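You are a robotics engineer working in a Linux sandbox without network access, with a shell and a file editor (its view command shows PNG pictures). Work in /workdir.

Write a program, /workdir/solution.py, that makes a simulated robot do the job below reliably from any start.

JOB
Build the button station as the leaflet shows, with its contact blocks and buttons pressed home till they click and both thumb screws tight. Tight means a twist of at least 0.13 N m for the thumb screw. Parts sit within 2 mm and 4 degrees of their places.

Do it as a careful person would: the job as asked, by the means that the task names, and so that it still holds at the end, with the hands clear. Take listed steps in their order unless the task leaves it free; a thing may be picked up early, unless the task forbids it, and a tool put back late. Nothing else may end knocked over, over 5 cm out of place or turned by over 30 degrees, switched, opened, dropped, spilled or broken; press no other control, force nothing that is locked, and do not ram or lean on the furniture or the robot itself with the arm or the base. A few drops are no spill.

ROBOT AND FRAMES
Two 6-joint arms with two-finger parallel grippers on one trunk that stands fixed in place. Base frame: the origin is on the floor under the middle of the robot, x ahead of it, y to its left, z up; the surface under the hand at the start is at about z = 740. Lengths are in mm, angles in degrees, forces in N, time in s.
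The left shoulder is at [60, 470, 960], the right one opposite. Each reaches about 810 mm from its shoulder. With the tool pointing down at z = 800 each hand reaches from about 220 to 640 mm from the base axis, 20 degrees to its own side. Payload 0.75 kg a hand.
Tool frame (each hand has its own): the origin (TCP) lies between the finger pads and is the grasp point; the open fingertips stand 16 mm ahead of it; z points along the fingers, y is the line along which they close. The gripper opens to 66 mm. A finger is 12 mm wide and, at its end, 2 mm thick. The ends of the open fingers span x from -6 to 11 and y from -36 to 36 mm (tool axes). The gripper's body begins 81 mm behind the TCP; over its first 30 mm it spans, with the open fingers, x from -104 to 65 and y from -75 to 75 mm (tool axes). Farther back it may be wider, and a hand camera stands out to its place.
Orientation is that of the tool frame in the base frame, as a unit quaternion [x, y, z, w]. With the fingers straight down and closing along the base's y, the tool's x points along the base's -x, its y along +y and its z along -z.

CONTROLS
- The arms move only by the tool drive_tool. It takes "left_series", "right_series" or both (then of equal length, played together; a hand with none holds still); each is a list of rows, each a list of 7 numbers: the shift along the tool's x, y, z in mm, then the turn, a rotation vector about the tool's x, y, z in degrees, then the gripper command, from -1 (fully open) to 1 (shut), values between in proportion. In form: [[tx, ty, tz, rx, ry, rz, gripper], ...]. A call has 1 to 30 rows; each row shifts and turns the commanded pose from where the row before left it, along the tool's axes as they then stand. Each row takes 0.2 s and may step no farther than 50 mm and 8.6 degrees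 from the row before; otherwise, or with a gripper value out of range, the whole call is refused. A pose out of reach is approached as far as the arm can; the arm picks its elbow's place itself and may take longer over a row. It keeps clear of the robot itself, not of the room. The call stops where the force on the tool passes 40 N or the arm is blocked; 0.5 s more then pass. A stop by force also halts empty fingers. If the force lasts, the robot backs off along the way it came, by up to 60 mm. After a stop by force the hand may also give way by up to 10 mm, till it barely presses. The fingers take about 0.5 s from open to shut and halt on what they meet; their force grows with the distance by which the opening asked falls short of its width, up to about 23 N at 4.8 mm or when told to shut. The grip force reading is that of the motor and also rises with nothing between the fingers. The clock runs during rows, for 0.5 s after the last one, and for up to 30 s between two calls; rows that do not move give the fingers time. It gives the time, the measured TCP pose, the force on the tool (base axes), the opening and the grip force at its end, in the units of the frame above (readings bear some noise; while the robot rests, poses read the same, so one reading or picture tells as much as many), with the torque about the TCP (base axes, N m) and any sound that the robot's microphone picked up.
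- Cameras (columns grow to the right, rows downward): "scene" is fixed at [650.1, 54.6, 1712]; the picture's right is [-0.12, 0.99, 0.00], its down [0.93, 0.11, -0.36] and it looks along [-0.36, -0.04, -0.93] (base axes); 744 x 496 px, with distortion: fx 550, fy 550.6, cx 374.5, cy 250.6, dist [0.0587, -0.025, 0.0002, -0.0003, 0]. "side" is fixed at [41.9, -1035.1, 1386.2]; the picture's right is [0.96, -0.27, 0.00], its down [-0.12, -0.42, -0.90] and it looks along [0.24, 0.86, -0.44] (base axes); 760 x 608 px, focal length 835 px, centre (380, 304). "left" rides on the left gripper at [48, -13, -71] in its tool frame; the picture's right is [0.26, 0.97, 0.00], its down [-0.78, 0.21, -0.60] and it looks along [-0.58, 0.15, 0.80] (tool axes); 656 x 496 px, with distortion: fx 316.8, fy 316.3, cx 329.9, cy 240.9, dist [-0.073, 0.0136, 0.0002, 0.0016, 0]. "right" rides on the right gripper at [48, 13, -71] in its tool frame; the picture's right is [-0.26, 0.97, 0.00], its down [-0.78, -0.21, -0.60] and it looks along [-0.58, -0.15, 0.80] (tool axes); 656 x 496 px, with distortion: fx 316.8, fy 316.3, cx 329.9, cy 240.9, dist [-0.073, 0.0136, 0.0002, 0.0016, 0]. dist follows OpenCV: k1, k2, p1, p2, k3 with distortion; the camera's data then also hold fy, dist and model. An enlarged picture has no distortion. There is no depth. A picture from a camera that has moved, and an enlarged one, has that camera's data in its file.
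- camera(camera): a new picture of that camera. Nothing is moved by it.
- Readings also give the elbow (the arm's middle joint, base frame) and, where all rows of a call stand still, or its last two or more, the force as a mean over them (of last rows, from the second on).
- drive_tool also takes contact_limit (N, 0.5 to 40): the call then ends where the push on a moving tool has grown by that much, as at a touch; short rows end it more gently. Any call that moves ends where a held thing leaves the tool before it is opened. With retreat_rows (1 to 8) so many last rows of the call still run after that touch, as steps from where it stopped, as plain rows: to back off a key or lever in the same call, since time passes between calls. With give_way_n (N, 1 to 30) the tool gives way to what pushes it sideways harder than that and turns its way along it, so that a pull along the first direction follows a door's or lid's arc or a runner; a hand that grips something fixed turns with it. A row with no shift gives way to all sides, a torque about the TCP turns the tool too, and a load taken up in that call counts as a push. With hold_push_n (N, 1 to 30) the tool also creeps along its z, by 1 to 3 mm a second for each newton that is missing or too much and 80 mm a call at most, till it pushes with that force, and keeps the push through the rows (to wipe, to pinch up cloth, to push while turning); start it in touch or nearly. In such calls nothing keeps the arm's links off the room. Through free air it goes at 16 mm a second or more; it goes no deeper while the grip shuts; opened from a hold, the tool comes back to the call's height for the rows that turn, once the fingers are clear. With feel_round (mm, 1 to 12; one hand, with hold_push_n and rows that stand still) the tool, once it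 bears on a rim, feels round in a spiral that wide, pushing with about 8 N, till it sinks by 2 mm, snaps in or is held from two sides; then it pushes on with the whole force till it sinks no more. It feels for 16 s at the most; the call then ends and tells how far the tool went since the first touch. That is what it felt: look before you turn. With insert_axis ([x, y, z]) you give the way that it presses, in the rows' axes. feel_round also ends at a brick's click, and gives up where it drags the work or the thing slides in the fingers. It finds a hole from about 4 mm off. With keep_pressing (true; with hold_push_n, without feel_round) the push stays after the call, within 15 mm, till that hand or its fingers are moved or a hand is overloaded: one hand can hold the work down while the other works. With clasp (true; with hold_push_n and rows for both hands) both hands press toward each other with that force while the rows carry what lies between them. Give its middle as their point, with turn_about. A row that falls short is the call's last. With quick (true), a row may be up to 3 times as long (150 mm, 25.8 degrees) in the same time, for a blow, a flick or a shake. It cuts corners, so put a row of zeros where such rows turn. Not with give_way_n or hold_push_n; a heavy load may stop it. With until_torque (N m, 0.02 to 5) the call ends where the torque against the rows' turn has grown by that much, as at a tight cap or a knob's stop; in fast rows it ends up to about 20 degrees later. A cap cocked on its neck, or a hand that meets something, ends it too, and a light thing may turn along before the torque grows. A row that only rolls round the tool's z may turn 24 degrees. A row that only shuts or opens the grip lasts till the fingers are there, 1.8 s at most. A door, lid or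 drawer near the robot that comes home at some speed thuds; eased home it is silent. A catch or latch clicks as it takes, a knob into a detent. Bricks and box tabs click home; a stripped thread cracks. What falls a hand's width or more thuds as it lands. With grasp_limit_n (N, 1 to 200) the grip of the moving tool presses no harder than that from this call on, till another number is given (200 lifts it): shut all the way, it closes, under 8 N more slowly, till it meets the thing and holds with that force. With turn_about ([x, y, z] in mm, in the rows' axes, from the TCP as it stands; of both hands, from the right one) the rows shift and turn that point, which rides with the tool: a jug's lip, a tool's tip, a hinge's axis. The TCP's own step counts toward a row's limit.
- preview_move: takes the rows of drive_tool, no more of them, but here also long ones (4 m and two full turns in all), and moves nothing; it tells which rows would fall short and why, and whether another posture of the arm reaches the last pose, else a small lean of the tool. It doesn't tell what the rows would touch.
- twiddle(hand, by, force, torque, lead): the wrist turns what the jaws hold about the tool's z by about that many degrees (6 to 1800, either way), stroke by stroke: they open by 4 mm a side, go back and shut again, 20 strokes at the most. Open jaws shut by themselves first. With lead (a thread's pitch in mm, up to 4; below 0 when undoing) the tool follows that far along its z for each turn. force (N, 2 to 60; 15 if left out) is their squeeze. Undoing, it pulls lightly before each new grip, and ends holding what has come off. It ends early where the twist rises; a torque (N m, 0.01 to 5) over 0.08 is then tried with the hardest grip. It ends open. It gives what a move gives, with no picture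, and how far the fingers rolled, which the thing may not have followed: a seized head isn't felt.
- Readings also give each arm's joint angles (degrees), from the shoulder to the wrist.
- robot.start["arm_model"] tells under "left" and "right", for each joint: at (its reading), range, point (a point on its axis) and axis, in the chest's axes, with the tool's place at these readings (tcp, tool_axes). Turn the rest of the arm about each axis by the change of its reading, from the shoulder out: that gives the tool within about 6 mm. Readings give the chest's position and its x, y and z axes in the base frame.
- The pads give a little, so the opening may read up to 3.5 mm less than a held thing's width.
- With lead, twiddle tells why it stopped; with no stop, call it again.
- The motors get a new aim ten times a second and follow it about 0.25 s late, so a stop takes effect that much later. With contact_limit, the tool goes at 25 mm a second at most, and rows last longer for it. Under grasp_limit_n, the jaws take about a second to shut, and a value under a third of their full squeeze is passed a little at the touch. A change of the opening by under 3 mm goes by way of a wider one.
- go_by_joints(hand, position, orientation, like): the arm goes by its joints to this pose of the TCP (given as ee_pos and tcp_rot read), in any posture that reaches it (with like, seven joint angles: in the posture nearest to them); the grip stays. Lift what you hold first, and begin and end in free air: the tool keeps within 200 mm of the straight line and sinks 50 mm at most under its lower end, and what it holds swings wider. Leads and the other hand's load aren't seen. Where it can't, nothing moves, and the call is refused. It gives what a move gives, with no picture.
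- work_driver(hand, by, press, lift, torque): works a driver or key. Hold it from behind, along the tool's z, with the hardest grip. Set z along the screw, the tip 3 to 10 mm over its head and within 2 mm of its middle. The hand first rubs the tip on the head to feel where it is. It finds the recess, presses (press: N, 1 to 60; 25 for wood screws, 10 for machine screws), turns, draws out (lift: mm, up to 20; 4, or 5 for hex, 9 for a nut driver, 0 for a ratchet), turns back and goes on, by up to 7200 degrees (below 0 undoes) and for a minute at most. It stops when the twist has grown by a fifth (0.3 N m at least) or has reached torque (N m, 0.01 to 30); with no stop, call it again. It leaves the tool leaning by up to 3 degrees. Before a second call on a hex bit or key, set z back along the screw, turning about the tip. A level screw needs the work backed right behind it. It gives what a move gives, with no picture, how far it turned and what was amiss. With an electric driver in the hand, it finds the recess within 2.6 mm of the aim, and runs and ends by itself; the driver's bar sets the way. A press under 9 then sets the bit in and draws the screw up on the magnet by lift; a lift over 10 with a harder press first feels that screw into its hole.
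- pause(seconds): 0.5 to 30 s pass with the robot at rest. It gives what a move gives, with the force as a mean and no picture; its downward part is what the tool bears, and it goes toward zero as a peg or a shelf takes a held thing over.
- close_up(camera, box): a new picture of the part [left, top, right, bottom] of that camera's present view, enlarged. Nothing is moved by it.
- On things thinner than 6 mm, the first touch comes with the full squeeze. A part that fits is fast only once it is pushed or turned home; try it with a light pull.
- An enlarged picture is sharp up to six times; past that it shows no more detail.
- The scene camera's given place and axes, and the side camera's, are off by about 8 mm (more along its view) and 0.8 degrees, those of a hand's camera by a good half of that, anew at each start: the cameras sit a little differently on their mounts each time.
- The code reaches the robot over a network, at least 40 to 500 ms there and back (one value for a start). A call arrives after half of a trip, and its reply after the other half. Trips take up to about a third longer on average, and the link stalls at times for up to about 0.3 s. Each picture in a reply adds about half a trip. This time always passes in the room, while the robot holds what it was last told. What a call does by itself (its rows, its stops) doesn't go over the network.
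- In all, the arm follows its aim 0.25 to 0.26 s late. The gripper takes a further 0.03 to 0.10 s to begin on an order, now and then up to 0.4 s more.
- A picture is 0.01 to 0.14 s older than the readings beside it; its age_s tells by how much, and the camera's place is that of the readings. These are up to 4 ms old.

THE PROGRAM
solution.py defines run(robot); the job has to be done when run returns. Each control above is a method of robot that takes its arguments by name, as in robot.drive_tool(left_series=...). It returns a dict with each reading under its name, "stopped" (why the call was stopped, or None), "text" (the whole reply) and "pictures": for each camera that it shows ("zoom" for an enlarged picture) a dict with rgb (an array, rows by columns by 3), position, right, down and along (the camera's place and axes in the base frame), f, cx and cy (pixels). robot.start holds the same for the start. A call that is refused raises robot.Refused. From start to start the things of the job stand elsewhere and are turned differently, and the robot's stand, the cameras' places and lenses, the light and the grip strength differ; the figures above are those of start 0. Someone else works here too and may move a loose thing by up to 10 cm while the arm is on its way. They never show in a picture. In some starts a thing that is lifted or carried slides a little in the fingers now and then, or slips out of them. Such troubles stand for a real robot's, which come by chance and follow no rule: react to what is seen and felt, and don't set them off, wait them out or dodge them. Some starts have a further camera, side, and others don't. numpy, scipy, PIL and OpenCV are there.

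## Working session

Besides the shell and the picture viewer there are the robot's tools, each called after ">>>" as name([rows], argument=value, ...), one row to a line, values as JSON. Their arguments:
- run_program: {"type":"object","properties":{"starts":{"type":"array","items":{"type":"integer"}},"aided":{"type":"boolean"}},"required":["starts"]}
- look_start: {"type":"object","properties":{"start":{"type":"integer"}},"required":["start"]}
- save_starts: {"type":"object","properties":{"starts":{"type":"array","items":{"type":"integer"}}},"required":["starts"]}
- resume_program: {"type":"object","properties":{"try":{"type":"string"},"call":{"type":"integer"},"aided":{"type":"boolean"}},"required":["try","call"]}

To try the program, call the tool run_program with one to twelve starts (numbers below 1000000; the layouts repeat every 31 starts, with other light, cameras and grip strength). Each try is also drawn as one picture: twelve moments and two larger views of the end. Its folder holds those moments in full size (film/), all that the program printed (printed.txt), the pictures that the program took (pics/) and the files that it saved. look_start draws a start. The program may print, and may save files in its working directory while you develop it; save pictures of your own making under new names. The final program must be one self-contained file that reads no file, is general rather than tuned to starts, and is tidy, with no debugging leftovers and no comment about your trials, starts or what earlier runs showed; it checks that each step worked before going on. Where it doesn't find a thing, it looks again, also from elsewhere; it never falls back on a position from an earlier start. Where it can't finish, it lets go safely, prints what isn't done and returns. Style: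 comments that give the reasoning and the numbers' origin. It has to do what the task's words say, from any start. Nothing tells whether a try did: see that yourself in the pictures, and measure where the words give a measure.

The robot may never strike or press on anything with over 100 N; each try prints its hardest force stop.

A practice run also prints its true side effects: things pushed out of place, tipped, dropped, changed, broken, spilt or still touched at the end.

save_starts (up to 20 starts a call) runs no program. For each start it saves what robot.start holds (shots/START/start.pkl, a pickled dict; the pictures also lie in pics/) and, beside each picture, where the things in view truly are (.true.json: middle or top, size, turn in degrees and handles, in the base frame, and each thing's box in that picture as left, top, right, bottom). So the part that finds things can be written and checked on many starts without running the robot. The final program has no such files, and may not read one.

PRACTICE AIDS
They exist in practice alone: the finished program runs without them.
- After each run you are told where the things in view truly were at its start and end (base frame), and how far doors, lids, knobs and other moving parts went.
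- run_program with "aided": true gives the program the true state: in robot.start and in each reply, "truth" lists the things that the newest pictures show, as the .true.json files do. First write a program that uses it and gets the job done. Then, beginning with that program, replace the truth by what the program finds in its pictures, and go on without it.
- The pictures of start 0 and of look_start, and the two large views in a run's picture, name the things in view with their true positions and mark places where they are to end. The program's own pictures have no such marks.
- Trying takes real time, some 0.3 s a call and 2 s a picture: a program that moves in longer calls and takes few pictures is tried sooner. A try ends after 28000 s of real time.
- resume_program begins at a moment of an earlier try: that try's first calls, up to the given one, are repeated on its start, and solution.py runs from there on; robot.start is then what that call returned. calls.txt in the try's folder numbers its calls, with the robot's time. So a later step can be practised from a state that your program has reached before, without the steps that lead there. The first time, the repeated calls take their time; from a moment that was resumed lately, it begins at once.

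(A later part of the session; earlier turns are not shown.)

```bash
cd /workdir; cat src/d_vision.py src/e_world.py
```

```text
# ----------------------------------------------------------------------------------------------
# Pictures, and fitting the shapes' edges to them
# ----------------------------------------------------------------------------------------------

class Picture:
    """A picture without distortion, its colours scaled by the camera's gain."""

    def __init__(self, data, gain=None):
        self.f, self.c = float(data["f"]), np.array([data["cx"], data["cy"]]) - 0.5
        self.told = pose(np.column_stack([data["right"], data["down"], data["along"]]),
                         data["position"])
        self.told[:3, :3] = Rotation.from_matrix(self.told[:3, :3]).as_matrix()
        self.pose = self.told
        rgb = np.asarray(data["rgb"], np.float32) / 255
        self.size = np.array(rgb.shape[1::-1])
        self.valid = np.ones(rgb.shape[:2], np.uint8)
        if "dist" in data:
            K = np.array([[self.f, 0, self.c[0]], [0, self.f, self.c[1]], [0, 0, 1]])
            lens = K * [[1, 1, 1], [1, data.get("fy", self.f) / self.f, 1], [1, 1, 1]]
            maps = cv2.initUndistortRectifyMap(lens, np.asarray(data["dist"], float), None, K,
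                                               tuple(self.size.tolist()), cv2.CV_32FC1)
            rgb = cv2.remap(rgb, *maps, cv2.INTER_CUBIC, borderMode=cv2.BORDER_REPLICATE)
            self.valid = cv2.remap(self.valid, *maps, cv2.INTER_NEAREST)
        self.raw = np.maximum(rgb, 0)
        self.set_gain(np.ones(3) if gain is None else gain)

    def set_gain(self, gain):
        self.gain = gain
        self.rgb = cv2.GaussianBlur(self.raw / gain.astype(np.float32), (0, 0), 0.7)

    def project(self, points):
        return points[..., :2] / np.maximum(points[..., 2:], 1.0) * self.f + self.c

    def pixel(self, points):
        return self.project(apply(inv(self.pose), points))

    def rays(self, uv):
        return np.concatenate([(uv - self.c) / self.f, np.ones_like(uv[..., :1])], -1)

    def contains(self, uv, margin=3):
        return np.all((uv > margin) & (uv < self.size - 1 - margin), -1)

    def at(self, uv, image=None):
        """Colours at pixel positions (rows by columns by 2)."""
        return cv2.remap(self.rgb if image is None else image, uv.astype(np.float32), None,
                         cv2.INTER_LINEAR, borderMode=cv2.BORDER_REPLICATE)

    def look(self, paint, normal):
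        """The colour to expect: the light comes from above, so sides are darker than tops."""
        shade = 0.65 + 0.35 * np.maximum(normal @ self.pose[2, :3], -0.4)
        return np.minimum(COLOURS[paint] * shade[..., None], 1 / self.gain)

    def draw(self, items, uv):
        """For a grid of pixels: the number of the item seen there, its paint and its normal."""
        _, owner, paint, normal = cast(items, self.rays(uv.reshape(-1, 2)))
        normal[owner < 0] = self.pose[2, :3]
        return owner.reshape(uv.shape[:2]), paint.reshape(uv.shape[:2]), normal.reshape(*uv.shape[:2], 3)

    def grid(self, step):
        return np.stack(np.meshgrid(*(np.arange(step / 2, n - 1, step) for n in self.size)), -1)

    def on_level(self, uv, z):
        """Where the rays through these pixels meet the height z; far off if they never do."""
        ways = self.rays(uv) @ self.pose[:3, :3].T
        return self.pose[:3, 3] + ways * (z - self.pose[2, 3]) / np.minimum(ways[..., 2:], -0.02)


def mismatch(seen, expected):
    """How unlike two colours are, in squared standard deviations.

    Shade changes brightness by a third or so, but hardly the shares of red, green and blue.
    """
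    seen, expected = seen + 0.06, expected + 0.06
    a, b = seen.sum(-1, keepdims=True), expected.sum(-1, keepdims=True)
    return ((seen / a - expected / b) ** 2).sum(-1) / 0.05 ** 2 + np.log(a / b)[..., 0] ** 2 / 0.33 ** 2


class Edges:
    """Points on the visible edges of some items, with the colours expected on either side."""

    def __init__(self, picture, items, used, spacing):
        owners, local, ways = [], [], []
        for k in used:
            meshes, T = items[k]
            eye = inv(T)[:3, 3]
            for m in meshes:
                facing = ((eye - m.points[m.faces[:, 0]]) * m.normals).sum(1) > 0
                a, b = facing[m.edges[:, 2]], facing[m.edges[:, 3]]
                e = m.edges[(a != b) | (a & m.sharp)]
                p, way = m.points[e[:, 0]], m.points[e[:, 1]] - m.points[e[:, 0]]
                ends = apply(T, np.stack([p, p + way]))
                reach = np.maximum(ends[..., 2].mean(0), 60)
                length = norm(np.cross(unit(ends.mean(0)), ends[1] - ends[0]), axis=1)
                # Spread the points evenly along the edges laid end to end.
                run = np.r_[0, np.cumsum(length * picture.f / reach)]
                s = np.arange(spacing / 2, run[-1], spacing)
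                i = np.searchsorted(run, s) - 1
                local.append(p[i] + way[i] * ((s - run[i]) / np.diff(run)[i])[:, None])
                ways.append(unit(way[i]))
                owners.append(np.full(len(i), k))
        self.owner, self.local = np.concatenate(owners), np.vstack(local)
        points = self.points(items)
        uv = picture.project(points)
        way = unit(picture.project(self.points(items, np.vstack(ways) * 0.1)) - uv)
        keep = np.flatnonzero(picture.contains(uv, 5) & (points[:, 2] > 15))
        uv, z, across = uv[keep], points[keep, 2], way[keep, ::-1] * [1, -1]
        probes = np.vstack([uv - 1.8 * across, uv + 1.8 * across])
        depth, owner, paint, normal = cast(items, picture.rays(probes))
        normal[owner < 0] = picture.pose[2, :3]
        sides = picture.look(paint, normal).reshape(2, -1, 3)
        depth, owner = depth.reshape(2, -1), owner.reshape(2, -1)
        # An edge is hidden if something else is nearer on one side, or its own item on both.
        nearer = depth < z - 1.5 - 4 * z / picture.f
        hidden = nearer.all(0) | (nearer & (owner != self.owner[keep])).any(0)
        step = sides[1] - sides[0]
        good = ~hidden & (norm(step, axis=1) > 0.12)
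        # Which of two faces of one paint is the lighter depends on shadows.
        self.either = ((paint[:len(z)] == paint[len(z):]) & (owner[0] == owner[1]))[good]
        self.owner, self.local = self.owner[keep][good], self.local[keep][good]
        self.across, self.sides, self.step = across[good], sides[:, good], step[good]
        self.picture, self.depth = picture, z[good]

    def points(self, items, offset=0):
        T = np.array([item[1] for item in items])[self.owner]
        return np.einsum("nij,nj->ni", T[:, :3, :3], self.local + offset) + T[:, :3, 3]

    def pixels(self, items):
        return self.picture.project(self.points(items))

    def match(self, uv, reach, tolerance):
        """Search across each edge for the step in colour; gives its offset and a weight."""
        s = np.arange(-reach - 4, reach + 5)
        line = uv[:, None] + s[:, None] * self.across[:, None]
        beside = self.across[:, None, ::-1] * [1.5, -1.5]
        colour = sum(self.picture.at(line + k * beside) for k in (-1, 0, 1)) / 3
        slope = np.einsum("nsc,nc->ns", colour[:, 2:] - colour[:, :-2], unit(self.step))
        slope = np.where(self.either[:, None], np.maximum(slope, -0.7 * slope), slope)
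        before, here, after = slope[:, 2:-4], slope[:, 3:-3], slope[:, 4:-2]
        # The hand's shadow may dim both sides alike, to less than half.
        a, b = colour[:, 1:-7], colour[:, 7:-1]
        dim = np.clip((a + b).sum(-1) / self.sides.sum((0, 2))[:, None], 0.45, 1)[..., None]
        unlike = mismatch(a, dim * self.sides[0][:, None]) + mismatch(b, dim * self.sides[1][:, None])
        strength = np.clip(here / (0.2 * dim[..., 0] * norm(self.step, axis=1)[:, None] + 0.015), 0, 1)
        quality = strength ** 2 / (1 + (unlike / tolerance) ** 2) * ((here >= before) & (here > after))
        quality *= self.picture.contains(line[:, 4:-4])
        merit = quality * np.sqrt(np.abs(here)) * np.exp(-(s[4:-4] / reach) ** 2)
        i, best = np.arange(len(uv)), merit.argmax(1)
        a, b, c = before[i, best], here[i, best], after[i, best]
        return s[4:-4][best] + 0.5 * (c - a) / np.maximum(2 * b - a - c, 1e-6), quality[i, best]


class Fit:
    """Finds n numbers x so that the items of place(x) line up with the pictures.

    place(x) gives for each picture a list of (meshes, pose in the camera's frame). The first
    `used` of them are fitted and the others only hide them or lie behind. x is scaled so that 1 is
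    what each number may well be off by; that keeps what a picture cannot tell near its guess.
    """

    def __init__(self, pictures, place, n, used=1, spacing=7, tolerance=7):
        self.pictures, self.place, self.used, self.spacing = pictures, place, used, spacing
        self.tolerance = tolerance      # of the colours' mismatch
        self.x = np.zeros(n)
        self.support, self.count, self.information = 0.0, 0, np.eye(n)

    def edges(self, spacing):
        return [Edges(p, items, range(self.used), spacing)
                for p, items in zip(self.pictures, self.place(self.x))]

    def linear(self, edges):
        """Where the edge points show, and how they move with x."""
        def pixels(x):
            return np.vstack([e.pixels(items) for e, items in zip(edges, self.place(x))])
        uv = pixels(self.x)
        return uv, np.stack([pixels(self.x + 0.01 * d) - uv for d in np.eye(len(self.x))], 2) * 100

    def search(self, rounds=5, tries=600):
        """For a poor guess: try many x on blurred gradients, narrowing round the best ones."""
        rng = np.random.default_rng(0)
        picture, spread = self.pictures[0], np.eye(len(self.x))
        for _ in range(rounds):
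            e = self.edges(self.spacing * 2)[0]
            if len(e.owner) < 8:
                break
            uv, J = self.linear([e])
            pick = rng.permutation(len(uv))[:220]
            steps = rng.multivariate_normal(0 * self.x, spread, tries)
            moves = np.einsum("nik,tk->tni", J[pick], steps)
            blur = float(np.clip(0.25 * moves.std(), 1.0, 6.0))
            soft = cv2.GaussianBlur(picture.rgb, (0, 0), blur)
            spots = uv[pick] + moves
            a, b = (picture.at(spots + k * 1.3 * blur * e.across[pick], soft) for k in (-1, 1))
            agree = np.clip(((b - a) * e.step[pick]).sum(-1) / (e.step[pick] ** 2).sum(-1), -0.1, 0.5)
            unlike = mismatch(a, e.sides[0, pick]) + mismatch(b, e.sides[1, pick])
            score = (agree / (1 + unlike / 10) * picture.contains(spots)).mean(1)
            score *= np.exp(-0.01 * ((self.x + steps) ** 2).sum(1))
            best = steps[np.argsort(-score)[:tries // 25]]
            self.x = self.x + best[:5].mean(0)
            spread = np.cov(best.T) + 0.1 * spread
        return self

    def refine(self, reaches=(10, 5, 3)):
        """Robust least squares on the edges found within a shrinking reach (pixels)."""
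        for reach in reaches:
            edges = [e for e in self.edges(self.spacing)]
            self.count = sum(len(e.owner) for e in edges)
            if self.count < 6:
                self.support = 0.0
                break
            uv, J = self.linear(edges)
            parts = np.split(uv, np.cumsum([len(e.owner) for e in edges])[:-1])
            found = [e.match(p, reach, self.tolerance) for e, p in zip(edges, parts) if len(p)]
            offset, quality = (np.concatenate(v) for v in zip(*found))
            A = np.einsum("ni,nik->nk", np.vstack([e.across for e in edges]), J)
            # An edge is good to half a pixel, and the shapes to a fifth of a millimetre.
            sigma = np.concatenate([np.hypot(0.5, 0.2 * e.picture.f / e.depth) for e in edges])
            step = 0 * self.x
            for width in np.geomspace(reach, 1.5, 6):
                miss = offset - A @ step
                weight = quality / (1 + (miss / np.maximum(width, 1.5 * sigma)) ** 2) ** 2
                # Neighbouring points err alike, so each counts for a quarter only.
                W = A.T * (0.25 * weight / sigma ** 2)
                self.information = W @ A + np.eye(len(step))
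                step = np.linalg.solve(self.information, W @ offset - self.x)
            self.x = self.x + step
            self.support = float(weight.mean())
            self.detail = edges, uv + J @ step, offset - A @ step, weight
        return self


# ----------------------------------------------------------------------------------------------
# What is known of the room: where the board, the cameras and the hands truly are, and the parts
# ----------------------------------------------------------------------------------------------

class Part:
    def __init__(self, name, kind, colour):
        self.name, self.kind, self.colour = name, kind, colour
        self.meshes = kind.meshes[colour]
        self.pose = None        # where it lies loose, if that is known
        self.checked = False    # whether that pose comes from a close look
        self.sought = False     # whether it has been looked for everywhere, in vain
        self.seat = None        # its pose in the station's frame, once it is there
        self.done = False

    @property
    def centre(self):
        return apply(self.pose, self.kind.centre)


class World:
    """The arms' readings are off by a fixed angle at each joint, the cameras sit askew and the
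    board lies loose. All of that is one state x with covariance P, which every picture of the
    board narrows, as in a Kalman filter."""

    BOARD, BASE, SCENE = slice(0, 3), slice(3, 6), slice(6, 12)
    JOINTS = {"left": slice(12, 18), "right": slice(24, 30)}
    MOUNT = {"left": slice(18, 24), "right": slice(30, 36)}
    # Standard deviations at the start. The base has under a millimetre of play in its cleats.
    ARM_DOUBT = [1.0, 0.35, 0.35, 2.4, 1.5, 2.6, 3.8, 3.8, 3.8, 0.35, 0.35, 0.35]
    DOUBT = np.r_[15, 15, 1.5, 0.4, 0.4, 0.2, 6, 6, 6, 0.6, 0.6, 0.6, ARM_DOUBT, ARM_DOUBT]
    JITTER = np.array([0.25, 0.25, 0.25, 0.06, 0.06, 0.06])     # of a hand's camera, each picture

    def __init__(self, robot):
        self.robot, self.gains, self.gaps = robot, {}, {}
        self.x, self.P = np.zeros(36), np.diag(self.DOUBT ** 2)
        self.leaflet = self.table_edge = None
        self.blocks = [Part(f"{c} contact block", BLOCK, c) for c in SLOT_Y]
        self.cover = Part("cover", COVER, "cover")
        self.screws = [Part(f"{n} thumb screw", SCREW, "black") for n in ("first", "second")]
        self.buttons = [Part(f"{c} button", MUSHROOM if c == "red" else BUTTON, c) for c in SLOT_Y]
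        self.parts = [*self.blocks, self.cover, *self.screws, *self.buttons]

    def board(self, x=None):
        v = (self.x if x is None else x)[self.BOARD]
        return pose(rot(Z * v[2]), [v[0], v[1], 0])

    def station(self, x=None):
        v = (self.x if x is None else x)[self.BASE]
        return self.board(x) @ pose(rot(Z * v[2]), STATION + [v[0], v[1], 0])

    def mount(self, side, x=None):
        return MOUNT[side] @ twist((self.x if x is None else x)[self.MOUNT[side]])

    def camera(self, picture, x):
        side = picture.camera
        if side == "scene":
            return nudge(picture.told, x[self.SCENE])
        return forward(side, picture.q + x[self.JOINTS[side]]) @ self.mount(side, x)

    def level(self, xy):
        """The height of the board or the table there."""
        local = apply(inv(self.board()), [*xy[:2], 0])
        return BOARD_Z if np.all(np.abs(local[:2]) < BOARD_HALF) else TABLE_Z

    def fixed(self, x=None):
        """The board, the base and what is built into it, as (meshes, pose)."""
        S = self.station(x)
        return ([(BOARD, self.board(x)), (BASE, S)]
                + [(p.meshes, S @ p.seat) for p in self.parts if p.seat is not None])

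    def loose(self, but=None):
        return ([(p.meshes, p.pose) for p in self.parts if p.pose is not None and p is not but]
                + [(LEAFLET, T) for T in [self.leaflet] if T is not None])

    def fingers(self, picture, x=None):
        """Both wedges and then their rear parts, in the frame of the camera that rides with them."""
        if picture.camera == "scene":
            return []
        T = inv(self.mount(picture.camera, x))
        return [(FINGERS[s][k], T @ shift(Y * s * picture.gap / 2)) for k in (0, 1) for s in (1, -1)]

    def backdrop(self, picture, things):
        C = inv(picture.pose)
        return self.fingers(picture) + [(meshes, C @ T) for meshes, T in things]

    def shoot(self, camera, box=None):
        reply = (self.robot.camera(camera=camera) if box is None
                 else self.robot.close_up(camera=camera, box=[int(v) for v in box]))
        return self.develop(camera, reply["pictures"][camera if box is None else "zoom"])

    def develop(self, camera, data):
        picture = Picture(data, self.gains.get(camera))
        picture.camera = camera
        if camera in SIDE:
            picture.q = inverse(camera, picture.told @ inv(MOUNT[camera]))
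            picture.gap = self.gaps[camera]
        picture.pose = self.camera(picture, self.x)
        return picture

    def balance(self, picture):
        """Take the camera's brightness and colour cast from the blue mat."""
        uv = picture.grid(9)
        _, paint, _ = picture.draw(self.backdrop(picture, self.fixed()), uv)
        seen = picture.at(uv, picture.raw)[paint == MATERIALS.index("mat")]
        seen = seen[(seen[:, 2] > 1.15 * seen[:, 0]) & (seen[:, 2] > 0.2)]
        if len(seen) > 60:
            self.gains[picture.camera] = np.median(seen, 0) / PAINT["mat"]
            picture.set_gain(self.gains[picture.camera])

    def loosen(self, part, doubt):
        self.P[part, part] += np.diag(np.square(doubt))

    def learn(self, picture, search=False, fingers=False, held=None):
        """Fit the state to the edges of the fixed things, or of the fingers. True if they fit."""
        jitter = self.JITTER * (0.1 if picture.camera == "scene" else 1)
        if picture.camera in SIDE and not fingers:
            # The joints' errors change a little with posture and load.
            self.loosen(self.JOINTS[picture.camera], np.full(6, 0.03))
        L = np.linalg.cholesky(self.P)
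        others = self.loose()

        def place(z):
            x = self.x + L @ z[:36]
            C = inv(self.camera(picture, x) @ twist(z[36:] * jitter))
            own = self.fingers(picture, x) + ([held] if held else [])
            room = [(meshes, C @ T) for meshes, T in self.fixed(x) + others]
            return [own + room if fingers else room + own]

        fit = Fit([picture], place, 42, 2 if fingers else len(self.fixed()), spacing=8)
        (fit.search() if search else fit).refine((12, 8, 5, 3) if search else (7, 4, 3))
        good = fit.support > 0.3 and fit.count > (130 if search and not fingers else 50) and fit.x @ fit.x < 40
        self.last_fit = fit
        if good:
            self.x = self.x + L @ fit.x[:36]
            self.P = L @ inv(fit.information)[:36, :36] @ L.T + 1e-8 * np.eye(36)
            picture.pose = self.camera(picture, self.x) @ twist(fit.x[36:] * jitter)
        return good

    def find_board(self, picture):
        """The mat is the one large blue patch on the grey table."""
        step = 5
        x, y = np.meshgrid(np.arange(190, 800, step), np.arange(-700, 700, step))
        uv = picture.pixel(np.stack([x, y, 0 * x + BOARD_Z], -1))
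        seen, inside = picture.at(uv, picture.raw) + 0.03, picture.contains(uv)
        blue = np.log(seen[..., 2] / seen[..., 0])
        blue = np.clip(blue - np.percentile(blue[inside], 35), 0, 0.25) - 0.125
        share = cv2.blur(blue * inside, tuple((2 * BOARD_HALF / step).astype(int).tolist()),
                         borderType=cv2.BORDER_CONSTANT)
        self.x[self.BOARD] = x.flat[share.argmax()], y.flat[share.argmax()], 0
        self.loosen(self.BOARD, self.DOUBT[self.BOARD])
        self.balance(picture)
        return self.learn(picture, search=True)

    def find_leaflet(self, picture):
        """Slide and turn the leaflet behind the board till its red dots fall on red."""
        red = np.maximum(picture.rgb[..., 0] - picture.rgb[..., 1:].max(-1) - 0.08, 0)
        scale = picture.f / (picture.pose[2, 3] - TABLE_Z)
        best = np.r_[self.x[0] + 205, self.x[1], 0]
        for reach, blur in (([45, 180, 14], 7), ([8, 9, 2.5], 3)):
            tries = best + reach * np.stack(np.meshgrid(
                *(np.linspace(-1, 1, n) for n in (15, 55, 15))), -1).reshape(225, 55, 3)
            a = np.radians(tries[..., 2])
            soft = cv2.GaussianBlur(red, (0, 0), blur * scale)
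            score = sum(np.sqrt(picture.at(picture.pixel(np.stack(
                [tries[..., 0] + u * np.cos(a) - v * np.sin(a), tries[..., 1] + u * np.sin(a) + v * np.cos(a),
                 0 * a + TABLE_Z + w], -1)), soft)) for u, v, w in LEAFLET_DOTS)
            best = tries.reshape(-1, 3)[score.argmax()]
        self.leaflet = pose(rot(Z * best[2]), [best[0], best[1], TABLE_Z])
```

```bash
cd /workdir; cat src/f_find.py
```

```text
# ----------------------------------------------------------------------------------------------
# Finding parts: draw each way a part can lie, and keep what explains the picture best
# ----------------------------------------------------------------------------------------------

def tint_and_shade(seen, expected):
    """The squared difference in tint, and the logarithm of the ratio of brightness."""
    seen, expected = seen + 0.06, expected + 0.06
    a, b = seen.sum(-1, keepdims=True), expected.sum(-1, keepdims=True)
    return ((seen / a - expected / b) ** 2).sum(-1), np.log(a / b)[..., 0]


class Patch:
    """The pixels of a grid, and how badly the known things explain each of them."""

    def __init__(self, world, picture, uv, things):
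        self.picture, self.uv = picture, uv
        self.items = world.backdrop(picture, things)
        owner, self.paint, normal = picture.draw(self.items, uv)
        self.seen = picture.at(uv)
        # Nothing shows behind a finger or the leaflet, and the table's edge ends the search.
        ground = picture.on_level(uv, TABLE_Z + 10)
        self.free = (picture.contains(uv, 1) & ((owner < 0) | (owner >= len(world.fingers(picture))))
                     & (self.paint != MATERIALS.index("paper")))
        self.on_table = ground[..., 0] > world.table_edge
        tint, shade = tint_and_shade(self.seen, picture.look(self.paint, normal))
        # Table and mat are each as bright as their lighter half is hereabouts.
        plain = np.zeros_like(self.free)
        for name in ("table", "mat"):
            mine = (self.paint == MATERIALS.index(name)) & self.free & self.on_table
            if (mine & (tint < 0.05 ** 2)).sum() > 40:
                shade[mine] -= np.percentile(shade[mine & (tint < 0.05 ** 2)], 60)
            plain |= mine
        self.plain, self.tint, self.shade = plain, tint, shade
        lit = (shade / np.where(plain, 0.09, 0.22)) ** 2
        shadow = np.where(shade < 0, 2.5 + (np.minimum(shade + 0.5, 0) / 0.15) ** 2, 99)
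        self.cost = np.minimum(tint / np.where(plain, 0.025, 0.05) ** 2 + np.minimum(lit, shadow), 10)
        self.cost = np.where(self.on_table, self.cost, np.minimum(self.cost, 3))
        self.maps = {}

    def gain(self, paint, top):
        """For each pixel: how much better this paint explains it than the known things do."""
        if (paint, top) not in self.maps:
            name = MATERIALS[paint]
            expected = np.minimum(COLOURS[paint] * (1.0 if top else 0.7), 1 / self.picture.gain)
            tint, shade = tint_and_shade(self.seen, expected)
            # Metal mirrors anything; coloured plastic fades in highlights.
            spread = 0.45 if name == "steel" else 0.17 if name in ("white", "cover") and top else 0.3
            fade = 0.04 if np.ptp(COLOURS[paint]) < 0.1 else 0.075
            cost = tint / fade ** 2 + (shade / spread) ** 2 + 2 * np.log(spread / 0.12)
            self.maps[paint, top] = ((self.cost - np.minimum(cost, 10)) * self.free).astype(np.float32)
        return self.maps[paint, top]

    def layers(self, meshes, T):
        """The part alone as masks, one for each paint on its tops and on its sides."""
        owner, paint, normal = self.picture.draw([(meshes, inv(self.picture.pose) @ T)], self.uv)
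        label = np.where(owner == 0, 2 * paint + (normal @ self.picture.pose[2, :3] > 0.5), -1)
        return {divmod(int(k), 2): label == k for k in np.unique(label) if k >= 0}


class Sighting:
    """A part of some kind and colour at a pose, fitted to one picture."""

    def __init__(self, patch, kind, colour, T):
        self.patch, self.kind, self.colour, self.pose = patch, kind, colour, T
        self.score = self.support = 0.0

    @property
    def centre(self):
        return apply(self.pose, self.kind.centre)

    @property
    def plain(self):
        """Stains, lettering and shadows may have a part's colour, but not its edges."""
        return self.score > 25 and self.support > 0.24

    def refine(self, lift=0.3, tilt=0.5):
        """Fit the edges, with that much doubt about height and tilt, and weigh the evidence."""
        patch, kind, meshes = self.patch, self.kind, self.kind.meshes[self.colour]
        picture, start = patch.picture, self.pose @ shift(kind.centre)
        C, doubt = inv(picture.pose), np.array([2.5, 2.5, lift, tilt, tilt, 7])
        scale = picture.f / norm(start[:3, 3] - picture.pose[:3, 3])

        def moved(x):
            return nudge(start, x * doubt) @ shift(-kind.centre)

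        fit = Fit([picture], lambda x: [[(meshes, C @ moved(x))] + patch.items], 6,
                  spacing=max(3, 2 * scale))
        if kind is COVER and tilt < 2:
            fit.search(3, 200)
        fit.refine([max(3, int(mm * scale)) for mm in ((4, 4, 2, 1) if tilt > 2 else (3, 1.5, 1))])
        found = Sighting(patch, kind, self.colour, moved(fit.x))
        area = sum(patch.gain(*key)[mask].sum() for key, mask in patch.layers(meshes, found.pose).items())
        step = norm(patch.uv[0, 1] - patch.uv[0, 0]) / scale
        found.support, found.fit = fit.support, fit
        found.area = area * step ** 2
        found.edge = (fit.support - 0.25) * fit.count * fit.spacing / scale
        found.score = found.area / 40 + found.edge - fit.x @ fit.x / 2
        # A fit that is free to tilt always gains a little, so it has to gain clearly.
        found.score -= (6 + 0.12 * abs(found.edge)) * (tilt > 2)
        return found


def patch_round(world, picture, point, half, things):
    scale = picture.f / norm(point - picture.pose[:3, 3])
    s = np.linspace(-half, half, 91) * scale
    return Patch(world, picture, picture.pixel(point) + np.stack(np.meshgrid(s, s), -1), things)


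def placings(world, kind, uv, picture, height=None):
    """The ways in which a part seen at this pixel may lie."""
    spot = picture.on_level(uv, BOARD_Z + 12)
    local = apply(inv(world.board()), spot)[:2]
    inset = BOARD_HALF - np.abs(local)
    levels = [z for z, may in ((BOARD_Z, inset.min() > -12), (TABLE_Z, inset.min() < 8)) if may]
    turns = [rot(Z * yaw) @ rot(v) for v, period in kind.rests
             for yaw in range(0, period, 10 if kind in (SCREW, COVER) else 20)]
    ways = [(R, z) for R in turns for z in levels]
    if kind is BLOCK and -28 < inset.min() < 5:
        # A block may stand on the table with one end up on the board's edge.
        outward = np.eye(3)[inset.argmin()] * np.sign(local[inset.argmin()])
        ways += [(rot(np.cross(Z, outward) * 21) @ R, TABLE_Z) for R in turns[:27]]
    for R, z in ways:
        height = apply(kind.resting(R, spot[:2], z), kind.centre)[2]
        yield kind.resting(R, picture.on_level(uv, height)[:2], z)


def identify(world, picture, point, kinds, things, reach=14, expected=None):
    """Sightings of these kinds within reach (mm) of a point, the best first.

    expected: a colour and a pose that are worth trying in any case.
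    """
    half = max(kind.radius for kind in kinds) + reach + 3
    patch, uv = patch_round(world, picture, point, half, things), picture.pixel(point)
    n, step = int(np.ceil(reach / half * 45)), patch.uv[0, 1, 0] - patch.uv[0, 0, 0]
    guesses = []
    for kind in kinds:
        stand_in = MATERIALS.index(next(iter(kind.meshes)))
        for T in placings(world, kind, uv, picture):
            layers = patch.layers(kind.shape, T)
            if not layers:
                continue
            u, v, w, h = cv2.boundingRect(np.any(list(layers.values()), 0)[n:-n, n:-n].astype(np.uint8))
            masks = {key: m[n + v:n + v + h, n + u:n + u + w].astype(np.float32) for key, m in layers.items()}

            def slide(paint, top, mask):
                return cv2.matchTemplate(patch.gain(paint, top)[v:v + h + 2 * n, u:u + w + 2 * n],
                                         mask, cv2.TM_CCORR)

            shared = sum(slide(*key, m) for key, m in masks.items() if key[0] != stand_in)
            for colour in kind.meshes:
                total = shared + sum(slide(MATERIALS.index(colour), key[1], m)
                                     for key, m in masks.items() if key[0] == stand_in)
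                _, best, _, at = cv2.minMaxLoc(total)
                centre = apply(T, kind.centre)
                moved = picture.on_level(uv + (np.array(at) - n) * step, centre[2]) - centre
                guesses.append((best * (half / 45) ** 2, kind, colour, shift(moved) @ T))
    guesses.sort(key=lambda g: -g[0])
    # Only the best few unlike guesses are worth fitting.
    found = []
    for area, kind, colour, T in guesses:
        if len(found) == 8 or area < 0.6 * guesses[0][0] - 500:
            break
        alike = [f for f in found if (f.kind, f.colour) == (kind, colour)]
        if len(alike) < 4 and all(norm(f.pose[:3, 2] - T[:3, 2]) > 0.3 or abs(f.pose[2, 3] - T[2, 3]) > 5
                                  or not kind.round and abs(f.pose[:3, 0] @ T[:3, 0]) < 0.85 for f in alike):
            found.append(Sighting(patch, kind, colour, T))
    if expected:
        found.append(Sighting(patch, kinds[0], *expected))
    found = sorted((f.refine() for f in found), key=lambda f: -f.score)
    # A part may be propped on something, unless it stands on a round end.
    found += [f.refine(2.5, 7) for f in found[:2]
              if f.kind is not COVER and not (f.kind.round and abs(f.pose[2, 2]) > 0.99)]
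    return sorted(found, key=lambda f: -f.score)


def seeds(world, picture, things):
    """Points at which something shows that the known things do not explain, the plainest first."""
    scale = picture.f / norm(picture.on_level(picture.size / 2, TABLE_Z) - picture.pose[:3, 3])
    uv = picture.grid(max(2.0, 2.2 * scale))
    patch = Patch(world, picture, uv, things)
    # The light changes across a whole picture, so here brightness counts against the surroundings.
    around = cv2.medianBlur(np.clip(patch.shade * 100 + 128, 0, 255).astype(np.uint8), 31) / 100 - 1.28
    shade = patch.shade - np.where(patch.plain, around, 0)
    odd = np.minimum(patch.tint / 0.04 ** 2 + (shade / np.where(shade > 0, 0.1, 0.25)) ** 2, 8)
    odd = np.where(patch.plain, odd, np.maximum(patch.cost - 4, 0)) * patch.free * patch.on_table
    # Opening takes out lines and lettering, which are thinner than any part.
    odd = cv2.morphologyEx(odd.astype(np.float32), cv2.MORPH_OPEN, np.ones((3, 3), np.uint8))
    odd = cv2.GaussianBlur(odd, (0, 0), 3)
    peaks = (odd == cv2.dilate(odd, np.ones((11, 11), np.uint8))) & (odd > 1.5)
    return picture.on_level(uv[peaks][np.argsort(-odd[peaks])], BOARD_Z + 12)


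def find_cover(world, picture, things):
    """The cover is known by its yellow ring; wood and brass are far less yellow."""
    spot = picture.on_level(picture.size / 2, TABLE_Z)
    uv = picture.grid(max(2.0, 3 * picture.f / norm(spot - picture.pose[:3, 3])))
    patch = Patch(world, picture, uv, things)
    yellow = (patch.seen[..., :2].min(-1) - patch.seen[..., 2] > 0.35) & patch.free & patch.on_table
    yellow = cv2.GaussianBlur(yellow.astype(np.float32), (0, 0), 5)
    if yellow.max() < 0.1:
        return []
    at = uv.reshape(-1, 2)[yellow.argmax()]
    return identify(world, picture, picture.on_level(at, BOARD_Z + 35), [COVER], things, 9)


def share_out(world, pictures, parts):
    """Search the pictures for these parts, and give each the place that suits it best.

    An upturned button hides its colour, and gets the one that is left over.
    """
    things, places = world.fixed() + world.loose(), []
    kinds = list({part.kind: None for part in parts if part.kind is not COVER})
    for picture in pictures if parts else []:
        if world.cover in parts:
            places.append(find_cover(world, picture, things))
        for point in seeds(world, picture, things) if kinds else []:
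            known = [k for k, found in enumerate(places) if found and norm((found[0].centre - point)[:2]) < 22]
            margin = 22 * picture.f / norm(point - picture.pose[:3, 3])
            if any(places[k][0].support > 0.5 for k in known) or not picture.contains(picture.pixel(point), margin):
                continue
            found = [f for f in identify(world, picture, point, kinds, things) if f.plain]
            same = [f for f in places if f and found and norm((f[0].centre - found[0].centre)[:2]) < 16]
            if same:
                same[0][:] = sorted(same[0] + found, key=lambda f: -f.score)
            else:
                places.append(found)
    best = [[next((f for f in found if f.plain and (f.kind, f.colour) == (p.kind, p.colour)), None)
             for p in parts] for found in places]
    scores = np.reshape([[f.score if f else 0 for f in row] for row in best], (len(places), len(parts)))
    for i, j in zip(*linear_sum_assignment(-scores)):
        if best[i][j]:
            parts[j].pose = best[i][j].pose
```

```bash
cd /workdir; cat src/g_plan.py
```

```text
# ----------------------------------------------------------------------------------------------
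# Planning: which hand takes a part how, and whether it must be set down and taken anew on the way
# ----------------------------------------------------------------------------------------------

def shell(x, y, z, spacing=16):
    """Points on the outside of a box given by its three ranges."""
    axes = [np.linspace(a, b, int(np.ceil((b - a) / spacing)) + 1) for a, b in (x, y, z)]
    points = np.stack(np.meshgrid(*axes), -1).reshape(-1, 3)
    return points[((points == points.min(0)) | (points == points.max(0))).any(1)]


# The hand in its tool frame: the fingers' rail, the two camera mounts and the wrist.
BODY = np.vstack([shell((-37, 37), (-75, 75), (-111, -81)), shell((-104, -37), (-28, 28), (-125, -93)),
                  shell((37, 65), (-28, 28), (-111, -70)), shell((-45, 45), (-45, 45), (-245, -111), 23)])
CORNERS = BODY[ConvexHull(BODY).vertices]
# One finger: its wedge, from the tip (s = 0) to 51 mm behind it, and the block behind that.
WEDGE = np.array([[x, y, 16 - 51 * s] for s in (0, 0.1, 0.2, 0.32, 0.45, 0.6, 0.8, 1)
                  for x in np.linspace(-1.8 - 18.2 * s, 8.2 + 10.1 * s, 3 + int(4 * s))
                  for y in (5.1 * s, 1.8 + 22.7 * s)])
TIP, HEEL = WEDGE[WEDGE[:, 2] > 8], shell((-34, 34), (6, 33), (-80, -54), 14)
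PLATFORM = [box(90, 640, 0, 833, "black", 90 * X)]
PADS = np.array([3.2, 0, 11])       # where the pads bear on a part
OPEN = 66.0
PLAY = 11.0         # by how much the jaws stand wider than a part when they pass over it


def both_fingers(points, gap):
    side = points + np.multiply.outer(gap / 2, Y)[..., None, :]
    return np.concatenate([side, side * [1, -1, 1]], -2)


class Terrain:
    """The height of everything but one part, on a grid. As nothing overhangs, a hand that is
    clear somewhere can also get there straight from above."""

    CELL, CORNER = 2.0, np.array([0.0, -800.0])

    def __init__(self, world, but=None):
        self.bare = np.full((800, 480), TABLE_Z, np.float32)
        faces = [face for meshes, T in world.fixed() + world.loose(but) + [(PLATFORM, np.eye(4))]
                 for m in meshes for face in apply(T, m.points)[m.faces[m.normals @ T[2, :3] > 0.01]]]
        for face in sorted(faces, key=lambda f: f[:, 2].max()):
            corners = np.round((face[:, :2] - self.CORNER) / self.CELL * 16).astype(np.int32)
            cv2.fillConvexPoly(self.bare, corners, max(TABLE_Z, face[:, 2].max()), shift=4)
        self.fine, self.wide, self.coarse = (cv2.dilate(self.bare, self.disc(mm)) for mm in (2, 6, 10))
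        self.table_edge = world.table_edge

    def disc(self, radius):
        return cv2.getStructuringElement(cv2.MORPH_ELLIPSE, (2 * int(radius / self.CELL) + 1,) * 2)

    def at(self, heights, points):
        i = np.round((points[..., :2] - self.CORNER) / self.CELL).astype(np.int32)
        return heights[np.clip(i[..., 1], 0, 799), np.clip(i[..., 0], 0, 479)]

    def clearance(self, heights, poses, points):
        """For each pose: how high above the heights the lowest of these points is."""
        placed = apply_all(poses, points)
        return (placed[..., 2] - self.at(heights, placed)).min(1)

    def headroom(self, poses, gap, load=()):
        """The same for a hand under way, which allows for a part that is not where it is thought."""
        points = np.vstack([BODY, both_fingers(WEDGE, gap), both_fingers(HEEL, gap), *load])
        return self.clearance(np.maximum(self.coarse, BOARD_Z + 32), poses, points)

    def spots(self):
        """Level places, and the room (mm) round each; roomy ones that both hands reach come first."""
        step = cv2.morphologyEx(self.bare, cv2.MORPH_GRADIENT, np.ones((3, 3), np.uint8))
        x, y = np.meshgrid(*(c + self.CELL * np.arange(n) for c, n in zip(self.CORNER, self.bare.shape[::-1])))
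        level = (step < 1) & (self.bare < BOARD_Z + 1) & (x > self.table_edge + 12)
        room = np.minimum(cv2.distanceTransform(level.astype(np.uint8), cv2.DIST_L2, 5) * self.CELL, 50)
        far = np.hypot(x - shoulder("left")[0], np.abs(y) + shoulder("left")[1])
        merit = np.where((room > 19) & (x < 620) & (np.abs(y) < 480), room - far / 8 + 200, 0)
        found = []
        while merit.max() > 0 and len(found) < 64:
            k = merit.argmax()
            found.append((np.array([x.flat[k], y.flat[k], self.bare.flat[k]]), room.flat[k]))
            merit[np.hypot(x - x.flat[k], y - y.flat[k]) < 42] = 0
        return found


def strain(q):
    """What a posture costs: more toward a stretched elbow, a straight wrist or a joint's end."""
    margin = np.minimum(q - Q_LOW, Q_HIGH - q).min(-1)
    cost = sum(np.maximum(easy - value, 0) / 5
               for value, easy in ((q[..., 2], 32), (q[..., 4], 26), (margin, 16)))
    return np.where((q[..., 2] > 19) & (q[..., 4] > 9) & (margin > 5), cost, np.inf)


TRANSFER_COST, MAKESHIFT_COST = 9.0, 6.0


def holds(width, point, past, cost, fitting=None, way=0 * Z, pitches=range(-180, 180, 5)):
    """Ways to hold a part, at each pitch about the jaws' line: the tool's pose in the part's frame,
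    the width between the jaws, and what it costs for carrying and for putting the part in.

    point lies between the pads, and the fingertips reach `past` it. way turns the jaws' line from
    the part's y. Without `fitting`, a hold only serves to get the part somewhere better.
    """
    return [(shift(point) @ turn(way) @ turn(Y * (180 + pitch)) @ shift([-PADS[0], 0, past - 16]),
             width, cost, fitting(pitch) if fitting else np.inf) for pitch in pitches]


def upright(pitch):
    """A part that is pressed in with a slanted hand would pivot between the pads."""
    return (pitch / 10) ** 2 if abs(pitch) <= 20 else np.inf


def slanted(pitch):
    """A screw goes in best with its shaft slanting toward the hand's camera, which sees the tip."""
    if not 30 <= abs(pitch) <= 65:
        return np.inf
    return abs(pitch + 48) / 8 if pitch < 0 else 2 + abs(pitch - 55) / 10


def anyhow(pitch):
    return (pitch / 15) ** 2


def makeshifts(*kinds):
    """Holds for a part in a tight corner: (width, height on the axis, way, depths, step of pitch)."""
    return [hold for width, z, way, depths, step in kinds for k, past in enumerate(depths)
            for hold in holds(width, z * Z, past, MAKESHIFT_COST + 3 * k, None, way, range(-180, 180, step))]


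GRASPS = {
    # Across the width, the length or the height; or by opposite edges.
    BLOCK: (holds(17.8, 20 * Z, 7, 0, upright) + holds(17.8, 15 * Z, 4, 1, upright)
            + holds(34, 15 * Z, 4, 1, upright, 90 * Z) + holds(30.6, 15.3 * Z, 4, 4, way=90 * X)
            + makeshifts((34, 15, 90 * Z, [-2], 5), (30.6, 15.3, 90 * X, [-2], 5),
                         *((38.4, 15, a * Z, [2], 5) for a in (62.4, -62.4)),
                         *((43.7, 13.8, rotvec(rot(a * Y) @ rot(90 * Z)), [3, -2], 5) for a in (39, -39)))),
    # Held by its bezel, a button goes home with the fingertips still above the cover.
    # Otherwise by the stem, or end to end.
    BUTTON: (holds(28.8, 18.5 * Z, 3, 0, upright)
             + makeshifts((21.6, 7, 0 * X, [3], 5), (29, 14.5, 90 * X, [1, -4], 360))),
    MUSHROOM: (holds(35.6, 27 * Z, 4, 0, upright)
               + makeshifts((21.4, 7, 0 * X, [3], 5), (37, 18.5, 90 * X, [3, -2], 360))),
    # By the head; otherwise by the shaft, or by the head's faces or opposite rims.
    SCREW: (holds(19.5, 52 * Z, 4, 0, slanted) + holds(19.5, 52 * Z, 1.5, 2, slanted)
            + makeshifts((4.4, 10, 0 * X, [3], 10), (4.4, 32, 0 * X, [3], 10), (15.8, 49.9, 90 * X, [-2.7], 360),
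                         (11.8, 51.9, 90 * X, [-6], 360), (22.8, 51.9, 31 * X, [3, 0.5], 10))),
    COVER: [hold for spin in (90, 270) for y in (0, 14, -14, 28, -28)
            for hold in holds(58, [0, y, 24], 6, (y / 12) ** 2, anyhow, spin * Z, range(-35, 36, 5))],
}
# How a part may be set down between two holds.
STAGING = {BLOCK: [0 * X, 90 * X, 90 * Y], BUTTON: [0 * Y, 74 * Y, 90 * Y], MUSHROOM: [0 * Y, 71 * Y, 90 * Y],
           SCREW: [90 * Y], COVER: [0 * Y]}


class Move:
    """One hand takes the part with the tool at `take`, holds it at `grasp` and puts it at `goal`."""

    def __init__(self, side, width, take, grasp, goal, final):
        self.side, self.width, self.take, self.grasp = side, width, take, grasp
        self.goal, self.final = goal, final


class Planner:
    """Finds the cheapest chain of moves that brings a part to its seat, and gives the first.

    holder: the arm that has the part already, if any.
    """

    def __init__(self, world, part, holder=None):
        self.world, self.part, self.kind, self.holder = world, part, part.kind, holder
        self.terrain = Terrain(world, part)
        rows = GRASPS[self.kind]
        if holder:
            # A hold will do for putting the part in if it is much like one that is known to.
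            known = np.array([row[0] for row in rows]) @ shift(PADS)
            unlike = np.abs(self.kind.spins[:, None] @ known - holder.hold @ shift(PADS))
            unlike = (norm(unlike[..., :3, :], axis=-2) @ [12, 12, 12, 1]).min(0)
            fitting = min(row[3] + off for row, off in zip(rows, unlike) if off < 11 or row[3] == np.inf)
            rows = rows + [(holder.hold, holder.gap + 1, 0, fitting)]
        self.grasps, self.widths, self.costs, self.fitting = map(np.array, zip(*rows))

    def cost(self, side, tools, widths):
        """What each of these tool poses costs; infinite where the arm or the room forbids it."""
        offsets, terrain = self.world.x[World.JOINTS[side]], self.terrain
        cost = strain(inverse(side, tools) - offsets)
        cost += 1.5 * (np.degrees(np.arccos(np.clip(-tools[:, 2, 2], -1, 1))) / 45) ** 2
        possible = np.flatnonzero(np.isfinite(cost))
        for k in np.array_split(possible, len(possible) // 2000 + 1):
            cost[k] += np.where((inverse(side, shift(45 * Z) @ tools[k])[:, 4] > 3)
                                & (terrain.clearance(terrain.coarse, tools[k], CORNERS) > 4), 0, np.inf)
            k = k[np.isfinite(cost[k])]
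            gaps = np.minimum(widths + PLAY, OPEN)
            jaws = np.concatenate([both_fingers(TIP, widths[k]), both_fingers(WEDGE, gaps[k])], 1)
            tight, roomy = (terrain.clearance(h, tools[k], jaws) for h in (terrain.fine, terrain.wide))
            # As a last resort a fingertip may graze something, for the arm is soft.
            cost[k] += np.where(tight > -2, 2.5 * (roomy < 0) + 6 * np.maximum(0.9 - tight, 0), np.inf)
            k = k[np.isfinite(cost[k])]
            room = np.minimum(terrain.clearance(terrain.coarse, tools[k], BODY),
                              terrain.clearance(terrain.wide, tools[k], both_fingers(HEEL, gaps[k])))
            cost[k] += np.where(room > 4, np.maximum(20 - room, 0) / 5, np.inf)
        return cost

    def table(self, poses, slant):
        """The least cost for each pose of the part, hand and grasp, and the spin that has it.

        Only tools that point downward come into question, with jaws that slant less than given.
        """
        spun = poses[:, None] @ self.kind.spins
        up = np.einsum("psi,gij->jpsg", spun[:, :, 2, :3], self.grasps[:, :3, 1:3])
        p, s, g = np.nonzero((up[1] < -0.7 + 0.55 * slant) & (np.abs(up[0]) < slant))
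        costs = np.full((len(poses), 2, len(self.grasps), len(self.kind.spins)), np.inf, np.float32)
        for hand, side in enumerate(SIDE):
            costs[p, hand, g, s] = (self.cost(side, spun[p, s] @ self.grasps[g], self.widths[g])
                                    + 8 * np.abs(up[0, p, s, g]))
        return costs.min(3), costs.argmin(3)

    def stages(self, spots):
        """Poses in which the part could lie there clear of everything, and what each costs."""
        kind, terrain = self.kind, self.terrain
        turns = [rot(Z * yaw) @ rot(rest) for rest in STAGING[kind]
                 for yaw in range(0, 1 if kind.round and not rest.any() else 360, 20)]
        low, high = kind.points.min(0), kind.points.max(0)
        poses = np.array([kind.resting(R, spot[:2] + (R @ (kind.centre - (low + high) / 2))[:2], spot[2])
                          for spot, _ in spots for R in turns])
        under = apply_all(poses, shell(*zip(low, high), 8))
        level = np.ptp(np.c_[terrain.at(terrain.fine, under), terrain.at(terrain.bare, under)], axis=1) < 1
        level &= under[..., 0].min(1) > terrain.table_edge + 15
        # A round part on its side may roll a little.
        rolls = kind.round & (np.abs(poses[:, 2, 2]) < 0.7)
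        costs = np.repeat([(50 - room) / 15 for _, room in spots], len(turns)) * (1 + rolls)
        return poses[level], costs[level]

    def takes(self, skews, failed):
        """What it costs to take the part with each hand and grasp, and where the tool then is.

        At the edge of its reach a hand may have to take a part askew; the jaws then turn it.
        """
        kind, centre = self.kind, self.part.pose @ shift(self.kind.centre)
        between = (0, 7.5) if kind.round else (0,)
        poses = np.array([nudge(centre, np.r_[0, 0, 0, v]) @ turn(a * Z) @ shift(-kind.centre)
                          for v in skews for a in between])
        costs, spin = self.table(poses, 0.55)
        costs += np.repeat([v.any() * (TRANSFER_COST + norm(v) / 3) for v in skews], len(between))[:, None, None]
        tools = poses[:, None, None] @ kind.spins[spin] @ self.grasps
        for move in failed:
            hand = list(SIDE).index(move.side)
            costs[:, hand] += 5 * (np.abs(tools[:, hand] - move.take)[..., :3, :3].max((2, 3)) < 0.3)
        return costs.min(0), np.take_along_axis(tools, costs.argmin(0)[None, ..., None, None], 0)[0]

    def start(self, failed=()):
        if self.holder:
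            costs = np.full((2, len(self.grasps)), np.inf)
            costs[list(SIDE).index(self.holder.side), -1] = 0
            return costs, np.tile(self.holder.tool, (*costs.shape, 1, 1))
        costs, tools = self.takes([0 * Z], failed)
        if (costs + self.costs).min() > TRANSFER_COST + 3 and self.kind is not COVER:
            rolls = [0 * X] + [12 * v for v in (X, -X, Y, -Y)] * (self.kind is BLOCK)
            costs, tools = self.takes([yaw * Z + roll for yaw in range(-24, 25, 8) for roll in rolls], failed)
        return costs, tools

    def next_move(self, seat, failed=(), away_from=None):
        """failed: moves that went wrong; the like of them cost more. Gives None if there is no way.

        With away_from, the part is only to be set down somewhere, clear of those points.
        """
        first, tools = self.start(failed)
        # Makeshift holds are only for the first move, and the best few of them are enough.
        dear = (first + self.costs).min(0)
        keep = (self.costs < MAKESHIFT_COST) | (np.argsort(np.argsort(dear)) < 24) & np.isfinite(dear)
        self.grasps, self.widths, self.costs, self.fitting = (
            v[keep] for v in (self.grasps, self.widths, self.costs, self.fitting))
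        first, tools = first[:, keep], tools[:, keep]
        again = np.where(self.costs < MAKESHIFT_COST, 0, np.inf)
        if self.holder:
            again[-1] = np.inf
        poses, extra = seat[None], np.zeros(1)
        table, spin = self.table(poses, 0.55)
        table += self.fitting
        if not np.isfinite(first).any():
            return None
        spots, moves = None, 1
        while True:
            # value[i]: the cost of getting from pose i to the seat, which is pose 0.
            value = np.r_[0, np.full(len(poses) - 1, np.inf)]
            for _ in range(4):
                onward = (table + value[:, None, None]).min(0) + self.costs + again
                value[1:] = TRANSFER_COST + extra[1:] + (table[1:] + onward).min((1, 2))
            if away_from is not None:
                outline = apply_all(poses, shell(*zip(self.kind.points.min(0), self.kind.points.max(0))))
                near = KDTree(np.array(away_from)[:, :2]).query(outline[..., :2])[0].min(1)
                value = np.where((near > 18) & (value > 0), value + np.maximum(40 - near, 0) / 4, np.inf)
            total = first + table + value[:, None, None] + self.costs
            # More places to set it down are tried as long as the best way is a dear one.
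            if total.min() < TRANSFER_COST * moves or spots == []:
                break
            spots = self.terrain.spots() if spots is None else spots
            (stages, dear), spots, moves = self.stages(spots[:8]), spots[8:], moves + 1
            more = (stages, dear, *self.table(stages, 0.2))
            poses, extra, table, spin = (np.concatenate(v) for v in zip((poses, extra, table, spin), more))
        if not np.isfinite(total.min()):
            return None
        k, hand, g = np.unravel_index(total.argmin(), total.shape)
        move = Move(list(SIDE)[hand], self.widths[g], tools[hand, g], self.grasps[g],
                    poses[k] @ self.kind.spins[spin[k, hand, g]], k == 0)
        move.total = total.min()
        return move
```

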